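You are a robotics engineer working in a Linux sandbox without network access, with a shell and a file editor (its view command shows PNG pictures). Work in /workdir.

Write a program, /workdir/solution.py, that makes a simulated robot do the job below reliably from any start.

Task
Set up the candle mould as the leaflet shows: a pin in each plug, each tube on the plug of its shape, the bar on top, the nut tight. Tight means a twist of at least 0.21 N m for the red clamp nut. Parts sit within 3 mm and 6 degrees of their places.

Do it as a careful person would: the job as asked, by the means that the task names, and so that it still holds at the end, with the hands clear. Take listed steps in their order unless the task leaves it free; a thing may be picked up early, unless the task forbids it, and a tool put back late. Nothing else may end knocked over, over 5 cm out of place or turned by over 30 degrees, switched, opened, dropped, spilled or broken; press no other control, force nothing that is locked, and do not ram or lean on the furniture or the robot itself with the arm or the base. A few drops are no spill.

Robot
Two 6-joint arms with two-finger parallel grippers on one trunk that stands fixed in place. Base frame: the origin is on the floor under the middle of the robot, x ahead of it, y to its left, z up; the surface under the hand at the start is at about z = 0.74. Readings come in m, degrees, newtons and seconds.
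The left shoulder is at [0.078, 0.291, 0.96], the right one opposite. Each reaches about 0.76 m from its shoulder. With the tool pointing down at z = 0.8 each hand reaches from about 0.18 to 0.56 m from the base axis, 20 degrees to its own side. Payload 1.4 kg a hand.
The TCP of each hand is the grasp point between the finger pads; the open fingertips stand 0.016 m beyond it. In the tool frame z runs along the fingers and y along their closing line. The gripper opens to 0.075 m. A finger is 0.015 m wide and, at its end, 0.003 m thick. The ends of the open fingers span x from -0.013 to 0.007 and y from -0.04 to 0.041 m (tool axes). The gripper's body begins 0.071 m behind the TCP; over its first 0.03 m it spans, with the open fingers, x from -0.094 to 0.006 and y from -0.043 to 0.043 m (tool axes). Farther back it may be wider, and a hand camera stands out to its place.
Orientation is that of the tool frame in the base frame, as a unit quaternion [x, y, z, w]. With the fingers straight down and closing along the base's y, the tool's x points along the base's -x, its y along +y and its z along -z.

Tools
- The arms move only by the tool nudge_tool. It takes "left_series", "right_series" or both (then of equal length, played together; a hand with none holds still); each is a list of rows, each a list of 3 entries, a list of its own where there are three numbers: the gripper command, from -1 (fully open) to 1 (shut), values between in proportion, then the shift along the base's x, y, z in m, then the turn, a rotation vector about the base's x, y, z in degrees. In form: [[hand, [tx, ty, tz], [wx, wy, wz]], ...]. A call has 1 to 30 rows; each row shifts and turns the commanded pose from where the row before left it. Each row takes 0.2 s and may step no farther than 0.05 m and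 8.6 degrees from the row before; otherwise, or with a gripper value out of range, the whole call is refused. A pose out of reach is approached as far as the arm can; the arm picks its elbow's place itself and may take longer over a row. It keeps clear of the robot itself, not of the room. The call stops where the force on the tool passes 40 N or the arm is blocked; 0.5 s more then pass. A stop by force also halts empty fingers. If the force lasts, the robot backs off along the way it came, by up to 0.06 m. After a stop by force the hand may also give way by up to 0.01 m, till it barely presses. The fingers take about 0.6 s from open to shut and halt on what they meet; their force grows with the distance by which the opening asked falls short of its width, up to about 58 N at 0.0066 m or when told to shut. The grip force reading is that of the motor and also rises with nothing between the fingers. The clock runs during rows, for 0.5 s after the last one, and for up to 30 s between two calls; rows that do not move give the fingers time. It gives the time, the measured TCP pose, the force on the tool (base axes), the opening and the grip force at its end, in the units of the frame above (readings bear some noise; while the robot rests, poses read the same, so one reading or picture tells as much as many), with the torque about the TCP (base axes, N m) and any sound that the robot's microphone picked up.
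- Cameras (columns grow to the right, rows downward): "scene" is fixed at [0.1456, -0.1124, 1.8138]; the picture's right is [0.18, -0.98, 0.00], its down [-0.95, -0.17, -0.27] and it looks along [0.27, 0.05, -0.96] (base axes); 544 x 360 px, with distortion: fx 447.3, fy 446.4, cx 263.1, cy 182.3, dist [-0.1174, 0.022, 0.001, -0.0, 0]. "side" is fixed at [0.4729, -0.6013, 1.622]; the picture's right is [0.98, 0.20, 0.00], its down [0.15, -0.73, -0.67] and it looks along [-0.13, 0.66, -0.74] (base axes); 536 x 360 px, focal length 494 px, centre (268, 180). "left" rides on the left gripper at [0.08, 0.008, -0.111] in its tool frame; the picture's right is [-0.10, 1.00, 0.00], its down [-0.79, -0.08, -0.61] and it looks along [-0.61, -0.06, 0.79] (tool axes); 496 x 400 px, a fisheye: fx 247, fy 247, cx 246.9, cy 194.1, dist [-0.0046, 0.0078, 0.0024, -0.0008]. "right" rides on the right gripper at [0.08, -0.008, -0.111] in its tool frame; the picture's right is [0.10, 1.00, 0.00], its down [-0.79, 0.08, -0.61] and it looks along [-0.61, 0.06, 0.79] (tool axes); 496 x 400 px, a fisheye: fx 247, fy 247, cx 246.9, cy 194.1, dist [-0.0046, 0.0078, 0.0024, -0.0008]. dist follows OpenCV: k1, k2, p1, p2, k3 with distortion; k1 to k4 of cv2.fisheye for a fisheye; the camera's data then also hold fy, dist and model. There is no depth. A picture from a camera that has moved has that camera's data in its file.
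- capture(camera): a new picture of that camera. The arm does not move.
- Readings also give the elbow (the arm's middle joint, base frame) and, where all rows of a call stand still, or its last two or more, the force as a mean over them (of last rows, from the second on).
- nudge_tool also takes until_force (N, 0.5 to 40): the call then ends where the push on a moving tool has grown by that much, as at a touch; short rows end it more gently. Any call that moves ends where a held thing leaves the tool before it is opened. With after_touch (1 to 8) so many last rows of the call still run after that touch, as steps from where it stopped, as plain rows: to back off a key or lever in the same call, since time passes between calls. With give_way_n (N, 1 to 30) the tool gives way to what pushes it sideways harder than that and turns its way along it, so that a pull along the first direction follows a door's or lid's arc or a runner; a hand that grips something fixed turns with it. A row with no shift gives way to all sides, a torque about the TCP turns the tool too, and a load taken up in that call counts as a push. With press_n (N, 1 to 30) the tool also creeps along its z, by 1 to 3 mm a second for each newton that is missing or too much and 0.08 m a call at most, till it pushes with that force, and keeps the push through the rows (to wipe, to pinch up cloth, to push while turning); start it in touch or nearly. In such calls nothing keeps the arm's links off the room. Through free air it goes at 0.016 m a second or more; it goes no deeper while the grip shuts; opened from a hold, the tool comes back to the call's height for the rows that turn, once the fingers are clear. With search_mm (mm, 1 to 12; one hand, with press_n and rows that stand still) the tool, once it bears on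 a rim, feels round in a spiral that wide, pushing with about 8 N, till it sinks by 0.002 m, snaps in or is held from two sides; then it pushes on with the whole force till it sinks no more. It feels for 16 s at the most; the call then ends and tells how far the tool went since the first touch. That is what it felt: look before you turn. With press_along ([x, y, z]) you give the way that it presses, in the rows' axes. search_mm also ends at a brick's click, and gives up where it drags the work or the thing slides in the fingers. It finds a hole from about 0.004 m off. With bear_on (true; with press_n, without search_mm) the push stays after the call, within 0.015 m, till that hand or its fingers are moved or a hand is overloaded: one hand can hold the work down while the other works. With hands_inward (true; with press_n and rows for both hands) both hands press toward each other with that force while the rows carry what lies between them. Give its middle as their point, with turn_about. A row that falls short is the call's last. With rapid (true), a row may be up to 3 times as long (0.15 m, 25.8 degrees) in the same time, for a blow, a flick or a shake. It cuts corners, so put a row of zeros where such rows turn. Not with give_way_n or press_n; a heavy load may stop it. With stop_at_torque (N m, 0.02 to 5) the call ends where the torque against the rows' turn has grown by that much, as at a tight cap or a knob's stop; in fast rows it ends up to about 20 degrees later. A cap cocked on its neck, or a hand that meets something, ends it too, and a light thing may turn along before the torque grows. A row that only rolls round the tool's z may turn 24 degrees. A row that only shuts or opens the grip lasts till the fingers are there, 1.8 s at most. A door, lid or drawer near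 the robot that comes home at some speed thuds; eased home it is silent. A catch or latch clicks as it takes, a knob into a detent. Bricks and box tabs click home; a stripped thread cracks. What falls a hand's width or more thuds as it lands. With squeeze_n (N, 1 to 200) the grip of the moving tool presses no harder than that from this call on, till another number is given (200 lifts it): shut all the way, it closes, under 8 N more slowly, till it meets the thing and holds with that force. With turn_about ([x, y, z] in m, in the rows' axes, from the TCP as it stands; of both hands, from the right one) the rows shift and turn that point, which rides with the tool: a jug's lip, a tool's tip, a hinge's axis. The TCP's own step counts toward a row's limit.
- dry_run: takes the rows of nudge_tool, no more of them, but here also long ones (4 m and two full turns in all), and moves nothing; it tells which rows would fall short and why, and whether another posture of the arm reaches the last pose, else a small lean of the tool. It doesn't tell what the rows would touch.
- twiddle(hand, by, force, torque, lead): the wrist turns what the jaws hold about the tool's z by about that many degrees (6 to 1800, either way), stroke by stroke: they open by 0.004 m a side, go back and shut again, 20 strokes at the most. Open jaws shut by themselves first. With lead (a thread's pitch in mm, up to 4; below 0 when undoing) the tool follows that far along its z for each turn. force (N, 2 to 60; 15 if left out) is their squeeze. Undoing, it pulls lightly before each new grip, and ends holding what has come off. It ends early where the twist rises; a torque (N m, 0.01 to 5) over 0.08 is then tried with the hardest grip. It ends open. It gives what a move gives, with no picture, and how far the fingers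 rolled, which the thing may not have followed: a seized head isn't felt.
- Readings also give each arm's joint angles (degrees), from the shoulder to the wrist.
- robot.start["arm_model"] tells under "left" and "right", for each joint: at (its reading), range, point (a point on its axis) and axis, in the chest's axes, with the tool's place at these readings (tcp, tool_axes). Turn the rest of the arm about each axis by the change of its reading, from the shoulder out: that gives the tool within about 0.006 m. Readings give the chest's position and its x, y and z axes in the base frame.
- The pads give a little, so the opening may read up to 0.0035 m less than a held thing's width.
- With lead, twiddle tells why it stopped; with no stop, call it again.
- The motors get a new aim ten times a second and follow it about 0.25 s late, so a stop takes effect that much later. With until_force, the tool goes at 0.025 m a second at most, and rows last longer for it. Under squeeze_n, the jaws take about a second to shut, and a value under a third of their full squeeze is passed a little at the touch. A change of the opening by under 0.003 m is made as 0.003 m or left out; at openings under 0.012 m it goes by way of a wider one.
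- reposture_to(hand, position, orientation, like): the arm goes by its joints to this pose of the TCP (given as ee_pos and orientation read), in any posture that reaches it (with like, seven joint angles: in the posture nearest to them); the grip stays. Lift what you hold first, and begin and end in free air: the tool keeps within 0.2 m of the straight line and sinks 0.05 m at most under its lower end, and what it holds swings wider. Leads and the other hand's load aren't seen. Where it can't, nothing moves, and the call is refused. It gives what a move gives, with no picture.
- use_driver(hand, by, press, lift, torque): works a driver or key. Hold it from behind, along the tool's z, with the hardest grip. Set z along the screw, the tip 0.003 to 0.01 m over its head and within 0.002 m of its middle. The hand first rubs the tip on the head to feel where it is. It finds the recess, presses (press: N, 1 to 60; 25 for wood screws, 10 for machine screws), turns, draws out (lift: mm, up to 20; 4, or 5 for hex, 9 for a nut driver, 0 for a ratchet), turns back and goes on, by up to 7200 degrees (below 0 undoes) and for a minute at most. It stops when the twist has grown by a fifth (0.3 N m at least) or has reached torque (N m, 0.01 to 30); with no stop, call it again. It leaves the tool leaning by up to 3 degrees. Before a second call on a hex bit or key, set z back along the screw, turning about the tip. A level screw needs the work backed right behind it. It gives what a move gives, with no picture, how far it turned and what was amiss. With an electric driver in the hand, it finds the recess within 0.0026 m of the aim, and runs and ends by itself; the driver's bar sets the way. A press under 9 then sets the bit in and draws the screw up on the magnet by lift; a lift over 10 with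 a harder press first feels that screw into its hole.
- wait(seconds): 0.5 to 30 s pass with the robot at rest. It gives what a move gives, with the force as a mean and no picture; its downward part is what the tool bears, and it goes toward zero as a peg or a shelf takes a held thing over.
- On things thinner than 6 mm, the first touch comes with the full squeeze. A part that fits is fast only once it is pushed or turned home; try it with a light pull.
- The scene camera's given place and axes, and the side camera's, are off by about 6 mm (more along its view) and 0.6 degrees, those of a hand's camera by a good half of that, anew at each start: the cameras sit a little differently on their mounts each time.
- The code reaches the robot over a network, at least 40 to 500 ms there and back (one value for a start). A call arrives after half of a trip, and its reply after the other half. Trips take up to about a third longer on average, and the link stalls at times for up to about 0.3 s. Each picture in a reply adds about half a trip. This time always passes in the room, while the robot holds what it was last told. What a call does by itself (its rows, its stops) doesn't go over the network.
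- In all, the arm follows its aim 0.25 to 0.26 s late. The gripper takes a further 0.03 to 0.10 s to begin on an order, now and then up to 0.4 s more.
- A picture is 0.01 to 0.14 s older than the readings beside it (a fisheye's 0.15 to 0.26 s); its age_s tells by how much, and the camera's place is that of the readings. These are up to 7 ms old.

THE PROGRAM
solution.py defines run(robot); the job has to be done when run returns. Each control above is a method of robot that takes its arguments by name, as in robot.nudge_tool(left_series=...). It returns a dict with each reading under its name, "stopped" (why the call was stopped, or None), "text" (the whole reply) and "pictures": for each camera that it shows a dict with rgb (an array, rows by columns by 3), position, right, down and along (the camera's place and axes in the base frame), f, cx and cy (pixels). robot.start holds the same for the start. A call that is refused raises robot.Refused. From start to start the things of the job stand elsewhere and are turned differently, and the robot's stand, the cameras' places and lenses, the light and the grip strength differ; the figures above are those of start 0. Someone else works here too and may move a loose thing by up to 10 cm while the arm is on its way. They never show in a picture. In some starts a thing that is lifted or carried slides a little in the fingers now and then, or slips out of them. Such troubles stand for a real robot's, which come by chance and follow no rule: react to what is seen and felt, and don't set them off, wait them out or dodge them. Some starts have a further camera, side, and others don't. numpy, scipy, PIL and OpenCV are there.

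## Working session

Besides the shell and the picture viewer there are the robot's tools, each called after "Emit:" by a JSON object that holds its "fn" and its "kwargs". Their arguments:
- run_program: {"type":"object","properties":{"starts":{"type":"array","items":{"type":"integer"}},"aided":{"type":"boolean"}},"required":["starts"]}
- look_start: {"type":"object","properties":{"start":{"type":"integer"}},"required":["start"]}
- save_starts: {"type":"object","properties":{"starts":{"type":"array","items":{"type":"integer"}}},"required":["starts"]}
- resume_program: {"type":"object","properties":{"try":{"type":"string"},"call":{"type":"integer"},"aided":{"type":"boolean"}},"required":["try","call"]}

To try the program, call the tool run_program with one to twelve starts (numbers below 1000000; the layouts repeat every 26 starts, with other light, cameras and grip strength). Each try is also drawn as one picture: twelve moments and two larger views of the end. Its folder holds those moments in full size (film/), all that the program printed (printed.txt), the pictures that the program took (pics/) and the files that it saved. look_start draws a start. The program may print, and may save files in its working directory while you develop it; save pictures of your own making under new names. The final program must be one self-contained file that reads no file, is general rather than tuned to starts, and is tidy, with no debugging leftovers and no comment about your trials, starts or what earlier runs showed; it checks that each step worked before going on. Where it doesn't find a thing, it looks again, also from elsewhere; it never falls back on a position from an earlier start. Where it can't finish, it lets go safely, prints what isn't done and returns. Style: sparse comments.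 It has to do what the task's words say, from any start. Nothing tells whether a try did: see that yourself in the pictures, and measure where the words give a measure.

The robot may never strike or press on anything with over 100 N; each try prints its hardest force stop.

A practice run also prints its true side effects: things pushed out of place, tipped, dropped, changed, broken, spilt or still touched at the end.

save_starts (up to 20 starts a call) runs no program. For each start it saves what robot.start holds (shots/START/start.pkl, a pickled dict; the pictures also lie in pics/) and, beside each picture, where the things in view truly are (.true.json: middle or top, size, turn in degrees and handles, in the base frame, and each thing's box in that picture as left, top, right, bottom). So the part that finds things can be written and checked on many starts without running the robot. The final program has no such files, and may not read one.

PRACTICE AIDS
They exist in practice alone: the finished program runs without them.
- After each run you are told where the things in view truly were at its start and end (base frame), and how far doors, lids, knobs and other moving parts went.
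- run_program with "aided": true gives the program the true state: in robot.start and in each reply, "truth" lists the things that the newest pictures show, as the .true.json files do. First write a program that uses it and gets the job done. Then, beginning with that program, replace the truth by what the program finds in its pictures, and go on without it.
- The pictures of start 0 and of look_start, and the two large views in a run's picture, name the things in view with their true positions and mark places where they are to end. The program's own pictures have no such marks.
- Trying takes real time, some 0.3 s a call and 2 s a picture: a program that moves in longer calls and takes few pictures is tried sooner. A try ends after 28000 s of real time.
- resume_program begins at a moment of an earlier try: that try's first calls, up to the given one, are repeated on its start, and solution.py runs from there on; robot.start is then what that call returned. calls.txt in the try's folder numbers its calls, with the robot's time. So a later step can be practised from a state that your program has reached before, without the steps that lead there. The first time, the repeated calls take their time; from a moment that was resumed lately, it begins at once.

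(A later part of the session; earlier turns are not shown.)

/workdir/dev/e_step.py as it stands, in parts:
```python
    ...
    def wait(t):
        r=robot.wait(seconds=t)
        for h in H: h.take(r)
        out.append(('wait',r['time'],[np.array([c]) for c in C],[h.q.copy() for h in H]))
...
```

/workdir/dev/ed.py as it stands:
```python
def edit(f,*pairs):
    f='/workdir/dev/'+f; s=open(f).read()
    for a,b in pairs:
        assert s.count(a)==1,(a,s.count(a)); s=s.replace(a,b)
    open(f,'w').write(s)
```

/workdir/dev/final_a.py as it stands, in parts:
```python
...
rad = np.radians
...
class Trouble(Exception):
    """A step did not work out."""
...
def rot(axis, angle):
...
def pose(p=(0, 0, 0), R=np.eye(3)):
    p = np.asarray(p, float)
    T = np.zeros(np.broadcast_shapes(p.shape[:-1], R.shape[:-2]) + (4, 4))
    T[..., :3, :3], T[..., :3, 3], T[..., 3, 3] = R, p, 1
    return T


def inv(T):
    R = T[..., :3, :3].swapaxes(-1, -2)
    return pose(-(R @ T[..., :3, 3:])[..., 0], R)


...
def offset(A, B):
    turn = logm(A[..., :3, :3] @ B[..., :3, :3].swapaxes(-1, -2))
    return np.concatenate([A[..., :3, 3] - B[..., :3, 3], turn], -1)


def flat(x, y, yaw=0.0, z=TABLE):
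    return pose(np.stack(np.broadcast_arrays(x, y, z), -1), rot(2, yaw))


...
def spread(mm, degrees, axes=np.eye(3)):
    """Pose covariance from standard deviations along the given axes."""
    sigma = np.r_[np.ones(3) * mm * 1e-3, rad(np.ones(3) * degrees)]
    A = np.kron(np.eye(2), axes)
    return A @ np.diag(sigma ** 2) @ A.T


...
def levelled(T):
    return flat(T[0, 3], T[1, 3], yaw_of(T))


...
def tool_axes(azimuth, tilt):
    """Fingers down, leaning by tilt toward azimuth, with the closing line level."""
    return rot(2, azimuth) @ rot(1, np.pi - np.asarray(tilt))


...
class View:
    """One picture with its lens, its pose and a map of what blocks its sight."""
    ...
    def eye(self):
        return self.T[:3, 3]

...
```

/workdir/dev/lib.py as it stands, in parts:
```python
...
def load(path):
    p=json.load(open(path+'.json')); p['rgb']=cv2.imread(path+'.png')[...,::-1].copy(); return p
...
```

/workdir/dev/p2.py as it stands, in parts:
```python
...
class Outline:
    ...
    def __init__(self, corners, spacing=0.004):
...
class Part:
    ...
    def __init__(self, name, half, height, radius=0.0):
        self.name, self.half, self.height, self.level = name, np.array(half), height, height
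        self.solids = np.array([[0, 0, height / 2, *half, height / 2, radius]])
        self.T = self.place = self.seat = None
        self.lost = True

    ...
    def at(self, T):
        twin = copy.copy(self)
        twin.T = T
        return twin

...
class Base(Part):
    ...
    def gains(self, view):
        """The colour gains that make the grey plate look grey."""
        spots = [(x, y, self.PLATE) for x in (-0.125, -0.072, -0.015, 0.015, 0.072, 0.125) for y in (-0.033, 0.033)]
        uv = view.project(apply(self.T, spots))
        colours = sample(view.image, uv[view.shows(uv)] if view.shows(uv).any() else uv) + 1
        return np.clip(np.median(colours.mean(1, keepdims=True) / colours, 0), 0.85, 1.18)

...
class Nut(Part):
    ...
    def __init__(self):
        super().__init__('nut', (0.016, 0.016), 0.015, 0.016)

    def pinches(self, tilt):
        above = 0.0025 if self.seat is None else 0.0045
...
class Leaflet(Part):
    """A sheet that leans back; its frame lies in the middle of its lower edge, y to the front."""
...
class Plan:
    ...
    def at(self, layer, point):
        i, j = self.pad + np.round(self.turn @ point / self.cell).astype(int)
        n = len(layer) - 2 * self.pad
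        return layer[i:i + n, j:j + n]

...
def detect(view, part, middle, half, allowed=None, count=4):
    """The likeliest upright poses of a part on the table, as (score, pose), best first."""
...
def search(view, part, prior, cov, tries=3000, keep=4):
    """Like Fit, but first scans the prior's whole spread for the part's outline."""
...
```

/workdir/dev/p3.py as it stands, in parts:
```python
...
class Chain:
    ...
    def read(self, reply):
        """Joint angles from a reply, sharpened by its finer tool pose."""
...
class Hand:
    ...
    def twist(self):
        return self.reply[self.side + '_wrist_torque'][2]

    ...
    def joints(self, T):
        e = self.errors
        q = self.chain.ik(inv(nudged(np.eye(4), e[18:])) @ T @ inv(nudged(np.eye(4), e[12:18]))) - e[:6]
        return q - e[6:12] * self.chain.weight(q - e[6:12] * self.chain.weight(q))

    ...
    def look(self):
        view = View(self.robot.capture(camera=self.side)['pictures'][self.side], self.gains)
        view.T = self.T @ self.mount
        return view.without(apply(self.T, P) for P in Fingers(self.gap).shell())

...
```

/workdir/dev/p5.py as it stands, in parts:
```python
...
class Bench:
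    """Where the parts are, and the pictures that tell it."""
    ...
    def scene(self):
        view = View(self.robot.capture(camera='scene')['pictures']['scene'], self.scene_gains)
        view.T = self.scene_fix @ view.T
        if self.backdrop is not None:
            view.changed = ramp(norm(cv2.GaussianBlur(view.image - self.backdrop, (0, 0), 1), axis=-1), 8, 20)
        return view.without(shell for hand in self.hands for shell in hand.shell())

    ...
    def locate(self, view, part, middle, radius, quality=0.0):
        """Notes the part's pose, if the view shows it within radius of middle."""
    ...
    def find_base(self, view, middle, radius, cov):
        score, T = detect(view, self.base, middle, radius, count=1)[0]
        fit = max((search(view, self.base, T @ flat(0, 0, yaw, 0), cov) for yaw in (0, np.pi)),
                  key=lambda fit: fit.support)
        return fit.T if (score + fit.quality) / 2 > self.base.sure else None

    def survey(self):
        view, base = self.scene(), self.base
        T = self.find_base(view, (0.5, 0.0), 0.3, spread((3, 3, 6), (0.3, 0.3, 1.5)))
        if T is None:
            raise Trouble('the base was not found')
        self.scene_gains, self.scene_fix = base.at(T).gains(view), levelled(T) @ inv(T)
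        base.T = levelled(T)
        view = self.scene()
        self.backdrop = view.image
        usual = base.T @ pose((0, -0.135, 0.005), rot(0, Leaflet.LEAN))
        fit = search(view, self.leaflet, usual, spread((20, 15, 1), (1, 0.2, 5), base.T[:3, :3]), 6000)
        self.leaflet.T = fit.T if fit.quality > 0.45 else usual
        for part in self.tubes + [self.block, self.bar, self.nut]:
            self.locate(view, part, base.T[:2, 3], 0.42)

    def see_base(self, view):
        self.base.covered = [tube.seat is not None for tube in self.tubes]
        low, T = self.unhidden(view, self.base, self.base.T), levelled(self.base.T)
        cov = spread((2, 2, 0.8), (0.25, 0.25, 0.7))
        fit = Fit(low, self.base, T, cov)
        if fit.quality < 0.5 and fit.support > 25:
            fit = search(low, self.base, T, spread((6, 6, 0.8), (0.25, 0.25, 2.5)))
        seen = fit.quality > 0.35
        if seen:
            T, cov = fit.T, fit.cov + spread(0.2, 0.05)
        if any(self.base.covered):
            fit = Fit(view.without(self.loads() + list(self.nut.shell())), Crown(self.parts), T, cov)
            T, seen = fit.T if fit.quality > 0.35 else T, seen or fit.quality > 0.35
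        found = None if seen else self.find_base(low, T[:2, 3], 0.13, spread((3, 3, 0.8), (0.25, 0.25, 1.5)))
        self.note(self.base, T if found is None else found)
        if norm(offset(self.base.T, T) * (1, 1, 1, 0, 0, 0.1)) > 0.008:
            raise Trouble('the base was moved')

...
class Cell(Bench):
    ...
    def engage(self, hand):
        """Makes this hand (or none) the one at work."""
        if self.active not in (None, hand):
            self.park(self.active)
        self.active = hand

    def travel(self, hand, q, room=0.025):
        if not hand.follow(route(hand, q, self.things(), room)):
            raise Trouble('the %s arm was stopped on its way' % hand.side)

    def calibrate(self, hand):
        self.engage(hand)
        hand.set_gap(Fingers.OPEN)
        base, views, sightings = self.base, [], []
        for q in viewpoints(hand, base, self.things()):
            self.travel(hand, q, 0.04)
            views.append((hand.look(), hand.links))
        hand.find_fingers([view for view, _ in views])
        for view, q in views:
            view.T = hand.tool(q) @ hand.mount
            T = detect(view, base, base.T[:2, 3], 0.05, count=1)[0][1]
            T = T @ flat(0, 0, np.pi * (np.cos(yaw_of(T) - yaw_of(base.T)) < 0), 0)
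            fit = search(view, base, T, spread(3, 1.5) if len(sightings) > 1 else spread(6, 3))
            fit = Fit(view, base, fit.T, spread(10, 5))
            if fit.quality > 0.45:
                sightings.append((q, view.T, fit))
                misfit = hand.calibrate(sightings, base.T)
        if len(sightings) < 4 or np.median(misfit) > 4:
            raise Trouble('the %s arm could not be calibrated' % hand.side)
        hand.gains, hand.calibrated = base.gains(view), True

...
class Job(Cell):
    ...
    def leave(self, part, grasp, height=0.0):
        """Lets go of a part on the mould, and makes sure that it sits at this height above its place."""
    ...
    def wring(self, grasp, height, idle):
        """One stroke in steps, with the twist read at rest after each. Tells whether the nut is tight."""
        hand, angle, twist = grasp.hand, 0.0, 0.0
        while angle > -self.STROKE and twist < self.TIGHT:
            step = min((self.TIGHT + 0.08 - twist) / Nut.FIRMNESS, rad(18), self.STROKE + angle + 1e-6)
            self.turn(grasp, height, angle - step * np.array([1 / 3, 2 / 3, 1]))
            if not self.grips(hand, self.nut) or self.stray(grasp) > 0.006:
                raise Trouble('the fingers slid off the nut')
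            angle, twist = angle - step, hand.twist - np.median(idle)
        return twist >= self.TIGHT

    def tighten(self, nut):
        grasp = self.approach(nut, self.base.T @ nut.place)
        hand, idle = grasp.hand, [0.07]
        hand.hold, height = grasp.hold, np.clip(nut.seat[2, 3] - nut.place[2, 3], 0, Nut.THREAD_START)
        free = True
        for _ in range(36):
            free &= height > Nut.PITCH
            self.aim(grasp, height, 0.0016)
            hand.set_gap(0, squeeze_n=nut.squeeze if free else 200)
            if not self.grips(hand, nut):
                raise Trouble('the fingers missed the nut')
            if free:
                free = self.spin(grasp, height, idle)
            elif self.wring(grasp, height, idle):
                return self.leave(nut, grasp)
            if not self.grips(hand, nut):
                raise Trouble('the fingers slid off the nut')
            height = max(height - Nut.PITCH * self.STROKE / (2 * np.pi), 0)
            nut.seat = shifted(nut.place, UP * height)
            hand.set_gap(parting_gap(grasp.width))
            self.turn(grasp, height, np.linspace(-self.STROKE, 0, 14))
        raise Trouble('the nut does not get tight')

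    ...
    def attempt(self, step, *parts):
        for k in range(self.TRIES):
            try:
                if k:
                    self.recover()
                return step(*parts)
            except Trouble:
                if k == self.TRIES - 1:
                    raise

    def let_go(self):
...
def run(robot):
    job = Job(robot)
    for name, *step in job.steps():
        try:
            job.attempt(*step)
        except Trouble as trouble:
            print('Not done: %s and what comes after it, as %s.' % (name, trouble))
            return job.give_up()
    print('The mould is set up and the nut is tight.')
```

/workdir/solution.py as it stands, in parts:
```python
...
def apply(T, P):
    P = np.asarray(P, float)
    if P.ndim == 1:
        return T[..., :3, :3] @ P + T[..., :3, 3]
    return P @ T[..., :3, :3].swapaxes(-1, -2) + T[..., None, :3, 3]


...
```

View /tmp/a.png

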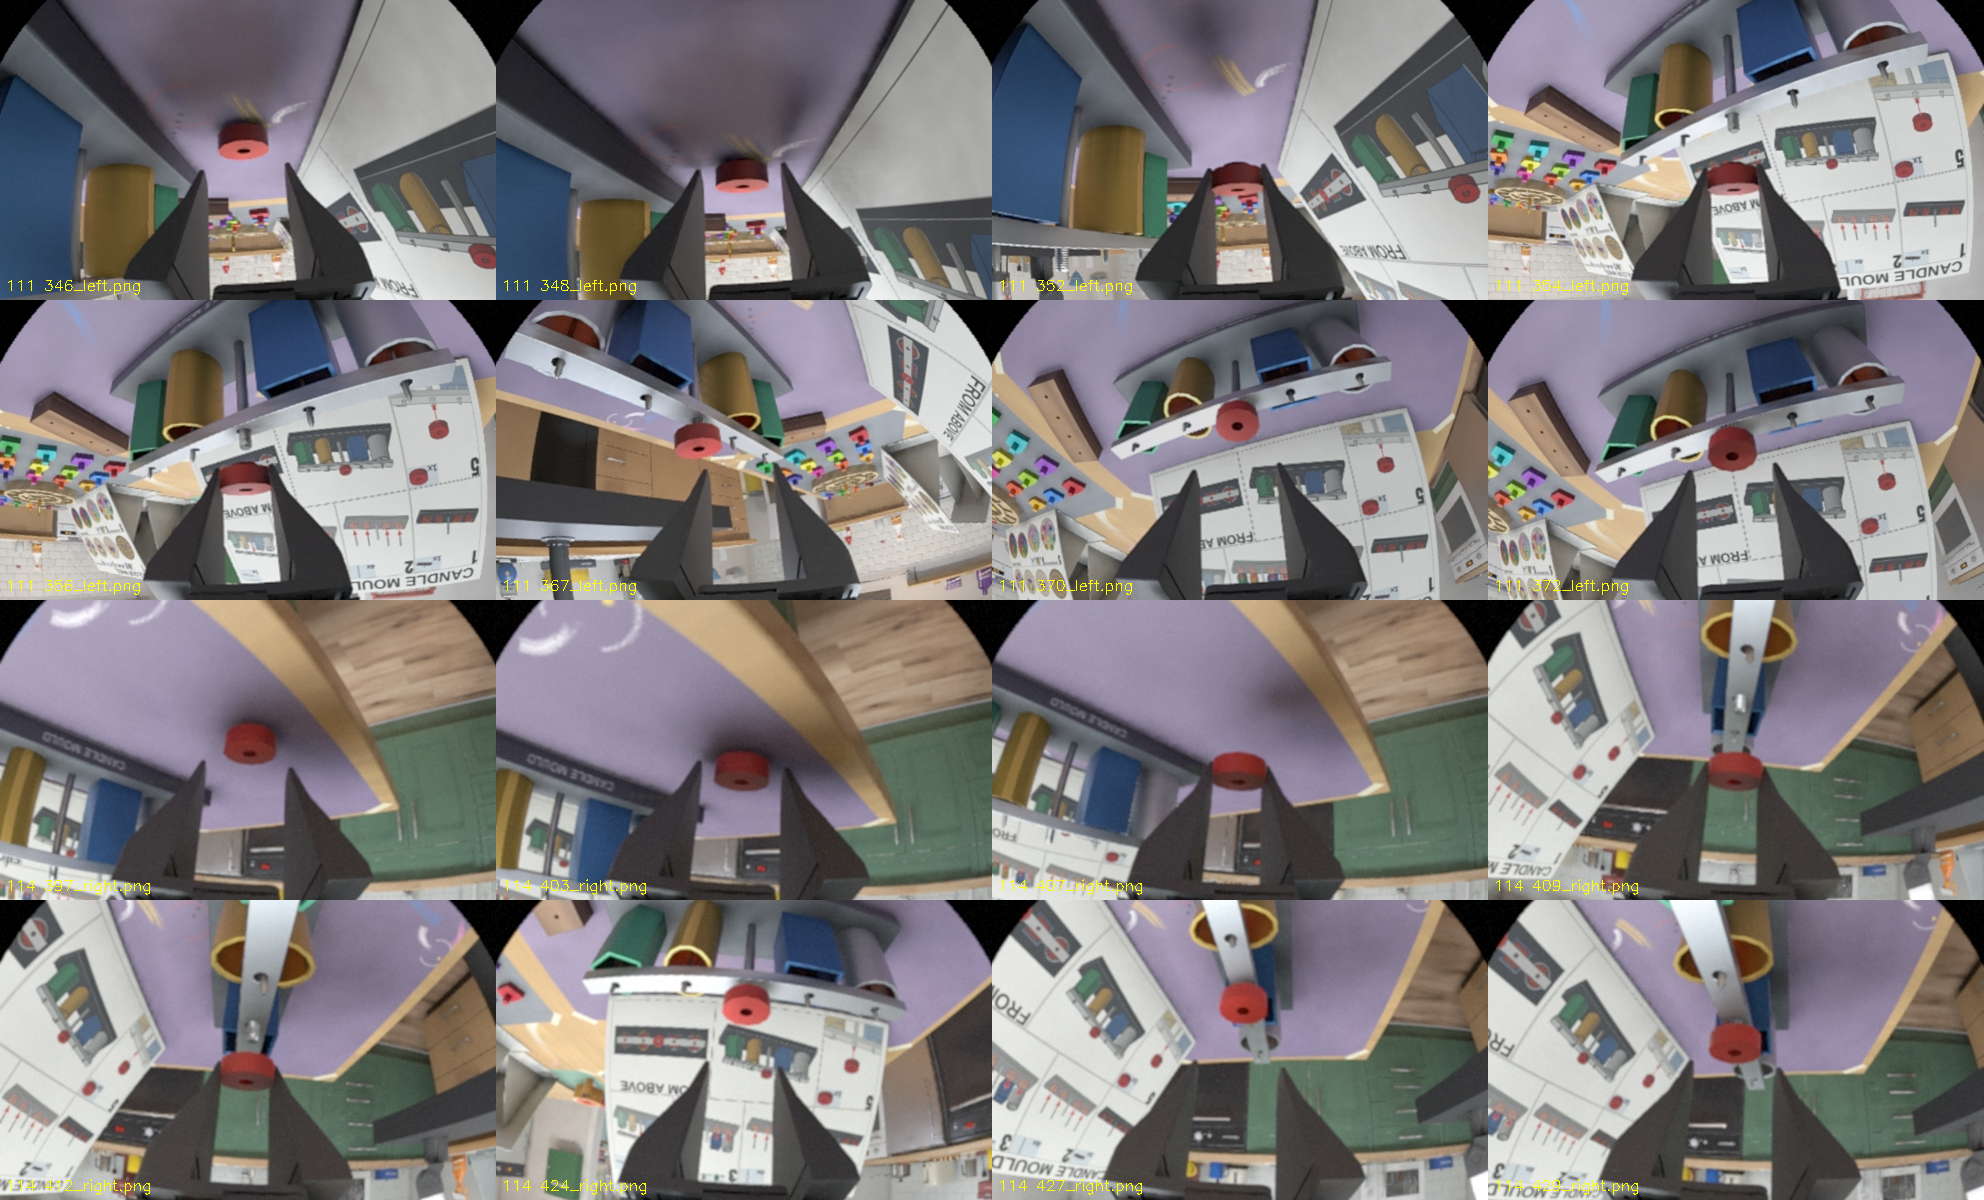

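```bash
cd /workdir/dev; cat lib.py; sed -n 1,60p show.py; cat rp.py; ls ../runs | wc -l; ls ../runs/034_start104/pics | head -12; cat ../runs/034_start104/pics/$(ls ../runs/034_start104/pics | grep scene.json | head -2 | tail -1); cat trace.py
```

```text
import os,glob,json,pickle,time,sys
for _f in sorted(glob.glob('/workdir/dev/p[0-9].py')): exec(compile(open(_f).read(),_f,'exec'))
np.set_printoptions(precision=3,suppress=True,linewidth=200)
def load(path):
    p=json.load(open(path+'.json')); p['rgb']=cv2.imread(path+'.png')[...,::-1].copy(); return p
def truth(s):
    th={}
    for f in glob.glob(f'/workdir/shots/{s}/pics/*.true.json'):
        for t in json.load(open(f))['things']: th[(t['name'],tuple(t['centre']))]=t
    return list(th.values())
def draw(v,uvs,scale=2,crop=None,text='',gamma=1):
    im=np.ascontiguousarray((255*(v.image[...,::-1].clip(0,255)/255)**gamma).astype(np.uint8))
    im=cv2.resize(im,None,fx=scale,fy=scale,interpolation=cv2.INTER_CUBIC)
    for uv,c in uvs:
        for u in np.reshape(uv,(-1,2)):
            if np.all(np.abs(u)<2000): cv2.circle(im,tuple(np.round(((u+.5)*scale-.5)*16).astype(int)),14,c,-1,cv2.LINE_AA,4)
    if crop is not None:
        x,y,w,h=[int(a*scale) for a in crop]; im=cv2.copyMakeBorder(im,h,h,w,w,cv2.BORDER_CONSTANT); x=int(np.clip(x,0,im.shape[1]-2*w)); y=int(np.clip(y,0,im.shape[0]-2*h)); im=im[y+h-h//2:y+2*h-h//2,x+w-w//2:x+2*w-w//2].copy()
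    for k,t in enumerate(text.split('\n')): cv2.putText(im,t,(3,14+15*k),0,.45,(0,0,0),3); cv2.putText(im,t,(3,14+15*k),0,.45,(0,255,255),1)
    return im
def overlay(v,part,T): return v.project(apply(T,visible_edges(v,part,T)[:,:3]))
def sheet(ims,n,path='/tmp/a.png'):
    ims=list(ims)
    while len(ims)%n: ims.append(ims[0]*0)
    cv2.imwrite(path,np.vstack([np.hstack(ims[i:i+n]) for i in range(0,len(ims),n)]))
def state(path):
    import io
    class Un(pickle.Unpickler):
        def persistent_load(s,n): return globals().get(n) or (None if n=="R" else type(n,(),{}))
    job=Job.__new__(Job); job.__dict__=Un(io.BytesIO(pickle.load(open(path,'rb'))['job'])).load(); return job
"""show.py RUN calls... [-z zoom] [-p part to centre on] [-n cols] [-w window px] [-r raw]"""
from lib import *
import argparse
def loadlog(run):
    d=sorted(glob.glob(f'/workdir/runs/{run}*'),key=len)[0]; log,fits=pickle.load(open(d+'/log.pkl','rb'))
    for n,k,r in log:
        for p in r.get('pictures',{}).values():
            if p['rgb'].ndim<3: p['rgb']=cv2.imdecode(p['rgb'],1)
    return log,fits
if __name__=='__main__':
    ap=argparse.ArgumentParser(); ap.add_argument('run'); ap.add_argument('calls',type=int,nargs='*'); ap.add_argument('-z',type=float,default=1.3); ap.add_argument('-p'); ap.add_argument('-n',type=int,default=3); ap.add_argument('-w',type=int,default=110); ap.add_argument('-r',action='store_true'); ap.add_argument('-o',type=int,default=0); ap.add_argument('-g',type=float,default=.75)
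    a=ap.parse_args(); log,fits=loadlog(a.run); ims=[]
    for c in a.calls:
        i=c-a.o
        while log[i][0]!='capture': i-=1
        v=View(list(log[i][2]['pictures'].values())[0]); F={}
        for n,name,uv,txt in fits:
            if n==i+a.o and (name not in F or float(txt[-4:])>=float(F[name][1][-4:])): F[name]=(uv,txt)
        crop=None
        if a.p:
            u=[uv for name,(uv,_) in F.items() if a.p==name or (a.p in name and a.p not in F)]; crop=(*(np.mean(u[0],0) if u and len(u[0]) else (247,170)),a.w,a.w)
        im=draw(v,[] if a.r else [(uv,col) for (uv,_),col in zip(F.values(),[(0,255,0),(0,255,255),(255,255,0),(255,0,255)]*3)],a.z,crop,f'{i+a.o} '+' '.join(t for _,t in F.values()),a.g)
        ims.append(im)
    H,W=max(i.shape[0] for i in ims),max(i.shape[1] for i in ims)
    sheet([cv2.copyMakeBorder(i,0,H-i.shape[0],0,W-i.shape[1],0) for i in ims],a.n)
"""replay: hand views with the hand's estimated pose and the truth"""
from show import *
import re
def replay(run,step,upto=None,off=0):
    d=sorted(glob.glob(f'/workdir/runs/{run}*'),key=len)[0]; log,_=pickle.load(open(d+'/log.pkl','rb'))
    job=state(f'{d}/state{step}.pkl'); n0=pickle.load(open(f'{d}/state{step}.pkl','rb'))['n']
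    n1=pickle.load(open(f'{d}/state{upto}.pkl','rb'))['n'] if upto and os.path.exists(f'{d}/state{upto}.pkl') else len(log)+off-1
    known={}
    for c in range(n0+1,n1+1):
        n,k,r=log[c-off]
        for t in r.get('truth',[]): known[t['name']]=t
        if n=='nudge_tool':
            for h in job.hands:
                if h.side+'_series' in k: h.take(r)
        if n=='capture' and k['camera']!='scene':
            h=[h for h in job.hands if h.side==k['camera']][0]; p=dict(r['pictures'][h.side]); p['rgb']=cv2.imdecode(p['rgb'],1)
            class Rb:
                def capture(s,camera): return dict(pictures={camera:p})
            h.robot=Rb(); yield c,job,h,h.look(),dict(known,all=r.get('truth',[]))
def truerel(job,known,name):
    """true pose of a thing's middle in the mould's frame"""
    b=known['candle mould base']; y=rad(b['yaw']); y+=np.pi*(np.cos(y-yaw_of(job.base.T))<0)
    t=[t for k,t in known.items() if name in k][0]
    return inv(flat(*b['centre'][:2],y))@flat(*t['centre'][:2],rad(t['yaw']),t['centre'][2]),t['tilt']
117
000_left.json
000_left.png
000_right.json
000_right.png
000_scene.json
000_scene.png
000_side.json
000_side.png
004_scene.json
004_scene.png
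005_scene.json
005_scene.png
{"position": [0.1773, 0.014, 1.8289], "right": [-0.245, -0.9695, 0.0], "down": [-0.9436, 0.2385, -0.2297], "along": [0.2227, -0.0563, -0.9733], "f": 421.9, "cx": 263.1, "cy": 182.3, "fy": 421.0, "dist": [-0.1174, 0.022, 0.001, -0.0, 0], "model": "radial", "age_s": 0.037}

# ======== dev harness
import pickle as _pk, traceback as _tb, os as _os, time as _time, io as _io, types as _ty
np.set_printoptions(precision=1,suppress=True,linewidth=220)
U=np.repeat([1e3,57.3],3)
KIT=('wick pin','mould tube','wick bar','clamp nut','mould base')
class Rec:
    def __init__(s,robot):
        s._r=robot; s.start=robot.start; s.Refused=robot.Refused; s.log=[('start',{},robot.start)]; s.n=0; s.t=0; s.fits=[]; s.known={}; s.job=None
    def __getattr__(s,n):
        if n.startswith('_'): raise AttributeError(n)
        f=getattr(s._r,n)
        def g(**k):
            r=f(**k); s.n+=1; s.t=r.get('time',s.t)
            c=dict(r); c['pictures']={a:dict(p,rgb=cv2.imencode('.png',p['rgb'])[1]) for a,p in r.get('pictures',{}).items()}
            s.log.append((n,k,c))
            _watch(r.get('truth',[]))
            if 'left the tool' in str(r.get('stopped')): P('! slip',[(t['name'][:9],t['centre'],t['tilt']) for t in r.get('truth',[]) for h in s.job.hands if h.load and h.load.name.split()[0] in t['name'] and norm(h.T[:2,3]-t['centre'][:2])<.09],'hand',s.job.active.T[:3,3]*1e3)
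            if r.get('stopped') or 'out of reach' in r.get('text',''): P('STOP',r.get('stopped') or [l for l in r['text'].split('\n') if 'out of reach' in l][0][:150])
            for l in r.get('text','').split('\n'):
                if 'sound' in l or 'hear' in l: P('SOUND',l[:150])
            return r
        return g
    def __getstate__(s): return {}
def _watch(truth):
    """reports things that moved while not in a hand"""
    held=[h.load.name.split()[0] for h in R.job.hands if h.load] if R.job else []
    for t in truth:
        if t['name']!='wick pin' and any(w in t['name'] for w in KIT):
            old=R.known.get(t['name']); mine=any(w in t['name'] for w in held)
            if old and not mine and not old[2] and (norm(np.subtract(old[0],t['centre']))>0.004 or abs(old[1]['tilt']-t['tilt'])>5): P('! moved',t['name'],old[0],'->',t['centre'],old[1]['yaw'],t['yaw'],'tilt',t['tilt'])
            R.known[t['name']]=(t['centre'],t,mine)
R=None
_F=open('trace.txt','w')
def P(*a):
    print('[%d %.0fs]'%(R.n,R.t),*a,file=_F,flush=True)
    if str(a[0]).startswith(('DONE','!')): print(('[%d %.0fs] '%(R.n,R.t)+' '.join(map(str,a)))[:260])
def _wrap(cls,name,after):
    if not hasattr(cls,name): return
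    f=getattr(cls,name)
    def g(s,*a,**k):
        r=f(s,*a,**k)
        try: after(s,r,*a,**k)
        except Exception as e: P('(harness)',name,repr(e))
        return r
    g.__name__=name; setattr(cls,name,g)
_search=search; _Fit=Fit; _depth=[0]
def _shot(view,part,T,txt):
    try:
        uv=view.project(apply(T,visible_edges(view,part,T)[:,:3])); R.fits.append((R.n,getattr(part,'name','fingers'),uv.astype(np.float32),txt))
    except Exception: pass
def search(view,part,prior,*a,**k):
    _depth[0]+=1; f=_search(view,part,prior,*a,**k); _depth[0]-=1
    if not _depth[0]: _logfit(view,part,prior,f)
    return f
def _logfit(view,part,prior,f):
    n=getattr(part,'name','fingers'); _shot(view,part,f.T,'%s %.2f'%(n[:6],f.quality)); P('    fit',n,'q %.2f sup %.0f'%(f.quality,f.support),offset(f.T,prior)*U)
_scan=scan
def scan(view,part,prior,*a,**k):
    _depth[0]+=1; f=_scan(view,part,prior,*a,**k); _depth[0]-=1; _logfit(view,part,prior,f); return f
class Fit(_Fit):
    def __init__(s,view,part,prior,*a,**k):
        _Fit.__init__(s,view,part,prior,*a,**k)
        if not _depth[0]: _logfit(view,part,prior,s)
def _truth():
    for n,k,r in R.log[::-1]:
        if 'truth' in r: return r['truth']
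    return []
def _truerel(job,part,goal,near):
    """true middle of the part relative to its goal, in the mould's axes"""
    th=_truth(); b=[t for t in th if 'mould base' in t['name']] or [R.known['candle mould base'][1]]
    c=[t for t in th if part.name.split()[0] in t['name'] and 'block' not in t['name']]
    if not c: return None
    t=min(c,key=lambda t:norm(np.subtract(t['centre'],near))); y=rad(b[0]['yaw'])
    y+=np.pi*(np.cos(y-yaw_of(job.base.T))<0)
    d=apply(inv(flat(*b[0]['centre'][:2],y)),np.array(t['centre']))-apply(goal,UP*part.height/2)
    return d*1e3,t['yaw']-b[0]['yaw'],t['tilt']
def _rel(job,g):
    h=g.hand; return offset(inv(job.base.T)@h.T@h.hold,g.goal)*U
def _aftercheck(s,r,g,*a,**k):
    h=g.hand; p=h.load; m=apply(h.T@h.hold,UP*p.height/2); est=(apply(inv(s.base.T),m)-apply(g.goal,UP*p.height/2))*1e3
    t=_truerel(s,p,g.goal,m) if R.known else None
    P(' check',_rel(s,g),'gap %.1f'%(h.gap*1e3),'hold',offset(h.hold@pose(apply(g.G,g.pinch)),inv(g.G)@pose(apply(g.G,g.pinch)))*U,*(('err',est-t[0],t[1:]) if t else ()))
def _bt(s,g): return ('true',_truerel(s,s.bar,g.goal,apply(g.hand.T@g.hand.hold,UP*.005)),_pins(s)) if R.known and g.hand.load is s.bar else ()
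def _F3(h): return h.reply[h.side+'_ft_force']
_wrap(Hand,'line',lambda s,r,T,*a,**k:P('   line',r,offset(s.T,T)*U))
_wrap(Hand,'set_gap',lambda s,r,g,**k:P('  gap %.1f -> %.1f force %s'%(g*1e3,s.gap*1e3,s.reply[s.side+'_grip_force'])))
_wrap(Hand,'calibrate',lambda s,r,*a:P('  cal',r,np.degrees(s.errors[:6])))
_wrap(Cell,'approach',lambda s,g,part,*a:P('grasp',part.name,'cost %.1f'%g.cost,g.hand.side,'tilt %.0f'%np.degrees(np.arctan2(norm(g.G[:2,2]),-g.G[2,2])),'pinch',apply(g.G,g.pinch)*1e3,'rough' if a[1:] and a[1] else ''))
_wrap(Cell,'check',_aftercheck)
_wrap(Cell,'travel',lambda s,r,h,q,*a:P('  travel',h.side,offset(h.T,h.tool(q))*U))
_wrap(Cell,'push',lambda s,r,g,h,*a,**k:P(' push to %.1f'%(h*1e3),_rel(s,g),'F',_F3(g.hand),*_bt(s,g)))
_wrap(Job,'turn',lambda s,r,g,h,*a,**k:P(' turn at %.1f'%(h*1e3),_rel(s,g),'F',_F3(g.hand),'Tz',g.hand.twist,*_bt(s,g)))
_wrap(Job,'leave',lambda s,r,p,*a:P('left',offset(p.seat,p.place)*U,*([_truerel(s,p,p.place,p.middle)] if R.known else ())))
def _pins(s):
    o=[]
    for p in sorted(s.pins,key=lambda p:p.place[0,3]):
        t=_truerel(s,p,p.place,p.middle) if R.known else None
        o.append('%s/%d'%((2*t[0][:2]).round(),t[2]) if t else '')
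    return ' | '.join(o)
_wrap(Cell,'put_down',lambda s,r,g:P('! staged','lying' if lean_of(g.goal)>.2 else ''))
_wrap(Cell,'find',lambda s,r,p:P('! found',p.name,p.middle*1e3,'lean %.0f'%np.degrees(lean_of(p.T))))
_init=Trouble.__init__
def _tinit(s,*a): _init(s,*a); P('! trouble',*a)
Trouble.__init__=_tinit
def _verdict(job):
    R.capture(camera='scene')
    if R.known: P('DONE',' '.join('%s %s'%(p.name[:3],'?' if t is None else '%.1f/%d/%d'%(norm(t[0]),t[1]%(360//p.turns) if p.turns else 0,t[2])) for p in job.order for t in [_truerel(job,p,p.place,apply(job.base.T@p.place,UP*p.height/2))]))
    else: P('DONE')
_run=globals().get('run')
def _save(job,i): _pk.dump(dict(step=i,n=R.n,job=_dump(job.__dict__)),open('state%d.pkl'%i,'wb'))
def run(robot):
    global R
    R=Rec(robot); first=0
    R.log[0]=('start',{},dict(robot.start,pictures={a:dict(p,rgb=cv2.imencode('.png',p['rgb'])[1]) for a,p in robot.start.get('pictures',{}).items()}))
    try:
        if RESUME:
            ds=[_pk.load(open(f,'rb')) for f in RESUME.split(',')]
            d=min(ds,key=lambda d:sum(norm(h.q-h.chain.read(robot.start)) for h in _load(d['job'])['hands']))
            first,R.n=d['step'],d['n']; job=Job.__new__(Job); job.__dict__=_load(d['job'])
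        else: job=Job(R)
        R.job=job
        for i,(_,f,*a) in enumerate(job.steps()):
            if i<first: continue
            P('==== step',i,'set_'+a[0].name.split()[-1] if f.__name__=='set_part' else f.__name__,[getattr(x,'name',x) for x in a]); _save(job,i)
            try: job.attempt(f,*a)
            except Trouble as e:
                P('! GIVE UP',e); job.give_up(); break
        _verdict(job)
    except Exception:
        P('! '+_tb.format_exc()[-250:].replace('\n',' | ')); P(_tb.format_exc())
        for c in ('scene',R.job.active.side if R.job and R.job.active else 'scene'): R.capture(camera=c)
    finally:
        _pk.dump((R.log,R.fits),open('log.pkl','wb'))
def _dump(o):
    class Pk(_pk.Pickler):
        def persistent_id(s,x):
            if x is R: return 'R'
            if isinstance(x,(type,_ty.FunctionType)) and globals().get(x.__name__) is x: return x.__name__
    b=_io.BytesIO(); Pk(b).dump(o); return b.getvalue()
def _load(b):
    class Un(_pk.Unpickler):
        def persistent_load(s,n): return globals().get(n) or type(n,(),{})
    return Un(_io.BytesIO(b)).load()
```

```bash
cd /workdir/dev; cat > lf1.py <<'E'
from lib import *
U=np.repeat([1e3,57.3],3)
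seen=set(); rows=[]
for d in sorted(glob.glob('/workdir/runs/0[23]*_start*'))[::-1]:
    s=int(d.split('start')[-1])
    fs=[f for f in sorted(glob.glob(d+'/pics/*_scene.png')) if 2<int(f.split('/')[-1][:3])<8]
    if s in seen or not fs: continue
    seen.add(s)
    B=Bench.__new__(Bench); B.base=Base(); L=Leaflet()
    p=load(fs[0][:-4]); v=View(p)
    score,T=detect(v,B.base,(.5,0),.3,count=1)[0]
    fit=max((search(v,B.base,T@flat(0,0,y,0),spread((3,3,6),(.3,.3,1.5))) for y in (0,np.pi)),key=lambda f:f.support)
    T=fit.T; fix=levelled(T)@inv(T); v=View(p,B.base.at(T).gains(v)); v.T=fix@v.T; T=levelled(T)
    us=T@pose((0,-.135,.005),rot(0,Leaflet.LEAN))
    f=search(v,L,us,spread((20,15,1),(1,.2,5),T[:3,:3]),6000)
    print(s,s%26,'base %.2f %.2f'%(score,fit.quality),'leaf %.2f'%f.quality,(offset(inv(T)@f.T,inv(T)@us)*U).round(0))
E
python3 lf1.py | sort -k2 -n
```

```text
0 0 base 1.00 0.79 leaf 0.69 [-1.  1.  0.  0. -0.  0.]
104 0 base 1.00 0.79 leaf 0.83 [ 0.  2.  1.  3. -0.  0.]
1 1 base 1.00 0.85 leaf 0.80 [ 1.  1.  2.  3.  0. -0.]
105 1 base 1.00 0.75 leaf 0.76 [ 0. -1.  1.  3.  0. -0.]
27 1 base 1.00 0.71 leaf 0.83 [-0.  1.  1.  2.  0. -0.]
106 2 base 1.00 0.81 leaf 0.82 [-7. 10.  2.  2.  0.  1.]
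2 2 base 1.00 0.81 leaf 0.81 [-5. 10.  1.  2. -0.  1.]
28 2 base 1.00 0.81 leaf 0.80 [-7. 10.  2.  3. -0.  1.]
107 3 base 1.00 0.82 leaf 0.81 [1. 1. 2. 2. 0. 0.]
29 3 base 1.00 0.86 leaf 0.89 [-0.  1.  1.  2. -0.  0.]
3 3 base 1.00 0.80 leaf 0.83 [1. 1. 2. 3. 0. 0.]
108 4 base 1.00 0.76 leaf 0.77 [ 0.  1.  2.  2. -0.  0.]
30 4 base 1.00 0.78 leaf 0.82 [ 1.  2.  1.  3. -0.  0.]
4 4 base 1.00 0.78 leaf 0.85 [ 1.  2.  1.  3. -0. -0.]
109 5 base 1.00 0.79 leaf 0.71 [-7. 39.  1.  3. -0.  1.]
31 5 base 1.00 0.82 leaf 0.81 [-6. 40.  2.  2. -0.  1.]
5 5 base 1.00 0.78 leaf 0.73 [-6. 40.  2.  3. -0.  1.]
110 6 base 1.00 0.79 leaf 0.78 [ 1.  1.  2.  2. -0.  0.]
32 6 base 1.00 0.83 leaf 0.90 [ 0.  0.  0.  0. -0.  0.]
6 6 base 1.00 0.85 leaf 0.87 [1. 1. 1. 1. 0. 0.]
111 7 base 1.00 0.82 leaf 0.85 [ 0.  1.  1.  3. -0.  0.]
7 7 base 1.00 0.85 leaf 0.87 [0. 1. 2. 2. 0. 0.]
112 8 base 1.00 0.79 leaf 0.86 [22.  4.  2.  3. -0.  1.]
34 8 base 1.00 0.79 leaf 0.85 [22.  3.  1.  3. -0.  1.]
8 8 base 1.00 0.79 leaf 0.77 [24.  3.  2.  3.  0.  1.]
113 9 base 1.00 0.81 leaf 0.81 [0. 1. 1. 3. 0. 0.]
9 9 base 1.00 0.81 leaf 0.94 [ 1.  1. -0.  1.  0.  0.]
10 10 base 1.00 0.77 leaf 0.82 [17.  8.  2.  3. -0.  0.]
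114 10 base 1.00 0.82 leaf 0.82 [18.  8.  1.  3. -0.  0.]
36 10 base 1.00 0.77 leaf 0.81 [19.  7.  1.  3.  0. -0.]
11 11 base 1.00 0.79 leaf 0.88 [-6. 26.  1.  2.  0. -2.]
115 11 base 1.00 0.86 leaf 0.67 [-11.  18.   0.   0.   0.  -2.]
12 12 base 1.00 0.78 leaf 0.75 [-36.  39.   1.   2.  -0.  -0.]
13 13 base 1.00 0.84 leaf 0.81 [ 0.  0.  1.  2. -0. -0.]
39 13 base 1.00 0.77 leaf 0.78 [-0.  2.  2.  3. -0.  0.]
14 14 base 1.00 0.79 leaf 0.84 [13. 19.  2.  3.  0.  3.]
40 14 base 1.00 0.81 leaf 0.89 [14. 18.  1.  2.  0.  3.]
41 15 base 1.00 0.78 leaf 0.71 [-0.  1.  3.  2. -0.  0.]
42 16 base 1.00 0.80 leaf 0.71 [ 0.  1.  2.  3. -0.  0.]
43 17 base 1.00 0.82 leaf 0.83 [ 0.  0.  0.  0. -0.  0.]
18 18 base 1.00 0.82 leaf 0.72 [-11.   8.  -1.   3.   0.   1.]
44 18 base 1.00 0.87 leaf 0.84 [-20.   8.   1.   3.  -0.   2.]
19 19 base 1.00 0.74 leaf 0.79 [-44.  20.   2.   2.   0.   3.]
45 19 base 1.00 0.78 leaf 0.77 [-45.  19.   2.   3.  -0.   3.]
46 20 base 1.00 0.74 leaf 0.82 [-1.  1.  2.  2.  0. -0.]
47 21 base 1.00 0.86 leaf 0.89 [56. 12.  1.  2.  0.  1.]
48 22 base 1.00 0.86 leaf 0.77 [ 1.  0.  1.  2.  0. -0.]
49 23 base 1.00 0.81 leaf 0.88 [21.  7. -0.  0. -0.  0.]
50 24 base 1.00 0.80 leaf 0.90 [-4. 15.  2.  3.  0.  0.]
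51 25 base 1.00 0.84 leaf 0.71 [-53.  32.  -1.  -1.  -0.   2.]
```

```bash
cd /workdir/dev; PYTHONPATH=. python3 - <<'E'
from ed import edit
s=open('p5.py').read()
a=s.index('    def survey(self):'); b=s.index('    def see_base(self, view):')
s=s[:a]+'''    def find_fixtures(self, view):
        """Notes where the view shows the base and the leaflet behind it. Tells whether both are known."""
        cov = spread(8, 3) if view.fisheye else spread((3, 3, 6), (0.3, 0.3, 1.5))
        T = self.find_base(view, (0.5, 0.0), 0.3, cov)
        if T is None:
            return False
        if self.base.T is None or not view.fisheye:
            self.base.T = levelled(T)
        if not view.fisheye:
            self.scene_gains = self.scene_gains * self.base.at(T).gains(view)
            self.scene_fix = self.base.T @ inv(T) @ self.scene_fix
        behind = T @ pose((0, -0.135, 0.005), rot(0, Leaflet.LEAN))
        fit = search(view, self.leaflet, behind, spread((20, 15, 1), (1, 0.2, 5), T[:3, :3]), 6000)
        if fit.quality > 0.45:
            self.leaflet.T = self.base.T @ inv(T) @ fit.T
        return self.leaflet.T is not None

'''+s[b:]
open('p5.py','w').write(s)
edit('p5.py',("""    def calibrate(self, hand):
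        self.engage(hand)
""","""    def overviews(self):
        \"\"\"Pictures of the whole table: from the scene camera, then from each hand held high.\"\"\"
        yield self.scene()
        for hand in self.hands:
            out = np.sign(hand.chain.root[1])
            self.engage(hand)
            self.travel(hand, hand.joints(pose((0.33, 0.15 * out, 1.02), tool_axes(-rad(20) * out, rad(20)))))
            yield hand.look()

    def survey(self):
        if not any(self.find_fixtures(view) for view in self.overviews()):
            raise Trouble('the %s was not found' % (self.base if self.base.T is None else self.leaflet).name)
        self.engage(None)
        view = self.scene()
        self.backdrop = view.image
        for part in self.tubes + [self.block, self.bar, self.nut]:
            self.locate(view, part, self.base.T[:2, 3], 0.42)

    def calibrate(self, hand):
        self.engage(hand)
"""),
("""        \"\"\"One stroke in steps, with the twist read at rest after each. Tells whether the nut is tight.\"\"\"
""","""        \"\"\"One stroke in steps, with the twist read at rest after each. Returns the last twist.\"\"\"
"""),
("""        return twist >= self.TIGHT

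""","""        return twist

"""),
("""            elif self.wring(grasp, height, idle):
                return self.leave(nut, grasp)
""","""            else:
                nut.twist = self.wring(grasp, height, idle)
            if nut.twist >= self.TIGHT:
                return self.leave(nut, grasp)
"""),
("""        free = True
        for _ in range(36):
""","""        free, nut.twist = True, 0.0
        for _ in range(36):
"""),
("""            except Trouble:
                if k == self.TRIES - 1:
                    raise
""","""            except Trouble as trouble:
                if k == self.TRIES - 1:
                    raise
                print('Trying again, as %s.' % trouble)
"""),
("""    print('The mould is set up and the nut is tight.')""","""    print('The mould is set up, and the nut took a twist of %.2f N m.' % job.nut.twist)"""))
edit('p2.py',("""        super().__init__('nut', (0.016, 0.016), 0.015, 0.016)
""","""        super().__init__('nut', (0.016, 0.016), 0.015, 0.016)
        self.twist = 0.0
"""))
E
cat > lf2.py <<'E'
from lib import *
U=np.repeat([1e3,57.3],3)
seen=set(); Q=[]
_s=search
def search(v,p,*a,**k):
    f=_s(v,p,*a,**k)
    if isinstance(p,Leaflet): Q.append(f.quality)
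    return f
for d in sorted(glob.glob('/workdir/runs/0[23]*_start*'))[::-1]:
    s=int(d.split('start')[-1])
    fs=[f for f in sorted(glob.glob(d+'/pics/*_scene.png')) if 2<int(f.split('/')[-1][:3])<8]
    if s in seen or not fs: continue
    seen.add(s)
    B=Bench.__new__(Bench); B.base=Base(); B.leaflet=Leaflet(); B.scene_gains=1.; B.scene_fix=np.eye(4)
    ok=B.find_fixtures(View(load(fs[0][:-4])))
    us=pose((0,-.135,.005),rot(0,Leaflet.LEAN))
    print(s%26,s,ok,'%.2f'%Q[-1],(offset(inv(B.base.T)@B.leaflet.T,us)*U).round(0))
print('min',min(Q))
E
python3 lf2.py | sort -n | awk '{printf "%s | ",$0} NR%3==0{print ""}'
```

```text
Traceback (most recent call last):
  File "/workdir/dev/lf2.py", line 17, in <module>
    print(s%26,s,ok,'%.2f'%Q[-1],(offset(inv(B.base.T)@B.leaflet.T,us)*U).round(0))
                           ~^^^^
IndexError: list index out of range
```

```bash
cd /workdir/dev; cat > x_break.py <<'E'
import numpy as np
from scipy.spatial.transform import Rotation
def run(robot):
    r=robot.start
    side=min(('left','right'),key=lambda s:r[s+'_ee_pos'][2])
    def show(tag,r):
        t={x['name']:x for x in r.get('truth',[])}
        n=t.get('red clamp nut'); b=t.get('wick bar')
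        print(tag,'Tz',r[side+'_wrist_torque'][2],'gap',r[side+'_finger_gap'],'nut',n and n['yaw'],'bar',b and b['yaw'],r['stopped'] or '')
    go=lambda rows,**k: robot.nudge_tool(**{side+'_series':rows},**k)
    r=robot.wait(seconds=20); show('open, rested',r)
    r=go([[1,[0,0,0],[0,0,0]]]*3,squeeze_n=200); show('shut',r)
    for k in range(14):
        p=(Rotation.from_quat(r[side+'_orientation']).apply([-.001,0,.01])).round(4).tolist()
        r=go([[1,[0,0,0],[0,0,-.8]]]+[[1,[0,0,0],[0,0,0]]]*2,turn_about=p); show('turn %.1f'%(.8*k+.8),r)
E
cp x_break.py ../solution.py; cd ..; for s in 111 104 108; do tail -8 runs/034_start$s/calls.txt | tr '\n' ';'; echo; done
```

```text
461 1037.7 s nudge_tool;462 1039.8 s nudge_tool;463 1041.9 s nudge_tool;464 1043.4 s nudge_tool;465 1044.7 s nudge_tool;466 1047.9 s nudge_tool;467 1048.0 s capture;468 1055.0 s nudge_tool;
430 1044.3 s nudge_tool;431 1046.6 s nudge_tool;432 1048.9 s nudge_tool;433 1050.6 s nudge_tool;434 1052.1 s nudge_tool;435 1055.4 s nudge_tool;436 1055.8 s capture;437 1063.0 s nudge_tool;
499 1086.6 s nudge_tool;500 1088.6 s nudge_tool;501 1089.9 s nudge_tool;502 1091.3 s nudge_tool;503 1094.2 s nudge_tool;504 1094.3 s capture;505 1101.1 s nudge_tool;506 1102.0 s nudge_tool;
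```

```bash
cd /workdir/dev; sed -i 's/^for d in sorted/import lib; lib.search=search\nfor d in sorted/' lf2.py; python3 lf2.py | sort -n | awk '{printf "%s | ",$0} NR%3==0{print ""}'
```

```text
0 0 True 0.69 [-1.  1.  0.  1. -0.  0.] | 0 104 True 0.83 [ 0.  2.  1.  3. -0.  0.] | min 0.6728087947181165 | 
1 1 True 0.80 [ 1.  1.  2.  3.  0. -0.] | 1 105 True 0.76 [ 0. -1.  1.  3.  0. -0.] | 1 27 True 0.83 [-0.  1.  1.  2.  0. -0.] | 
2 106 True 0.82 [-7. 10.  2.  2.  0.  1.] | 2 2 True 0.81 [-5. 10.  1.  2. -0.  1.] | 2 28 True 0.80 [-7. 10.  2.  3. -0.  1.] | 
3 107 True 0.81 [1. 1. 2. 2. 0. 0.] | 3 29 True 0.89 [-0.  1.  1.  2. -0.  0.] | 3 3 True 0.83 [1. 2. 2. 3. 0. 0.] | 
4 108 True 0.77 [ 0.  1.  2.  2. -0.  0.] | 4 30 True 0.82 [ 1.  2.  1.  3. -0.  0.] | 4 4 True 0.85 [ 1.  2.  1.  3. -0. -0.] | 
5 109 True 0.71 [-7. 39.  1.  3. -0.  1.] | 5 31 True 0.81 [-6. 40.  2.  2. -0.  1.] | 5 5 True 0.73 [-6. 40.  2.  3. -0.  1.] | 
6 110 True 0.79 [ 1.  1.  2.  2. -0.  0.] | 6 32 True 0.90 [ 0.  0.  0.  0. -0.  0.] | 6 6 True 0.87 [1. 1. 1. 1. 0. 0.] | 
7 111 True 0.85 [ 0.  1.  1.  3. -0.  0.] | 7 7 True 0.87 [0. 1. 2. 2. 0. 0.] | 8 112 True 0.86 [22.  4.  2.  3. -0.  1.] | 
8 34 True 0.85 [22.  3.  1.  3. -0.  1.] | 8 8 True 0.77 [24.  3.  2.  3.  0.  1.] | 9 113 True 0.81 [0. 1. 1. 3. 0. 0.] | 
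9 9 True 0.94 [ 1.  1. -0.  1.  0.  0.] | 10 10 True 0.82 [17.  8.  2.  3. -0.  0.] | 10 114 True 0.82 [18.  8.  1.  3. -0.  0.] | 
10 36 True 0.81 [19.  7.  1.  3.  0. -0.] | 11 11 True 0.88 [-6. 26.  1.  2.  0. -2.] | 11 115 True 0.67 [-11.  18.   0.   0.   0.  -2.] | 
12 12 True 0.75 [-36.  39.   1.   2.  -0.  -0.] | 13 13 True 0.81 [ 0.  0.  1.  2. -0. -0.] | 13 39 True 0.78 [-0.  2.  2.  3. -0.  0.] | 
14 14 True 0.84 [13. 19.  2.  3.  0.  3.] | 14 40 True 0.89 [14. 18.  1.  2.  0.  3.] | 15 41 True 0.71 [-0.  1.  3.  2. -0.  0.] | 
16 42 True 0.71 [ 0.  1.  2.  3. -0.  0.] | 17 43 True 0.83 [ 0.  0.  0.  0. -0.  0.] | 18 18 True 0.72 [-11.   8.  -1.   3.   0.   1.] | 
18 44 True 0.84 [-20.   8.   1.   3.  -0.   2.] | 19 19 True 0.79 [-44.  20.   2.   2.   0.   3.] | 19 45 True 0.77 [-45.  19.   2.   3.  -0.   3.] | 
20 46 True 0.82 [-1.  1.  2.  2.  0. -0.] | 21 47 True 0.89 [56. 12.  1.  2.  0.  1.] | 22 48 True 0.77 [ 1.  0.  1.  2.  0. -0.] | 
23 49 True 0.88 [21.  7. -0.  0. -0.  0.] | 24 50 True 0.89 [-4. 15.  2.  3.  0.  0.] | 25 51 True 0.71 [-53.  32.  -1.  -1.  -0.   2.] | 
```

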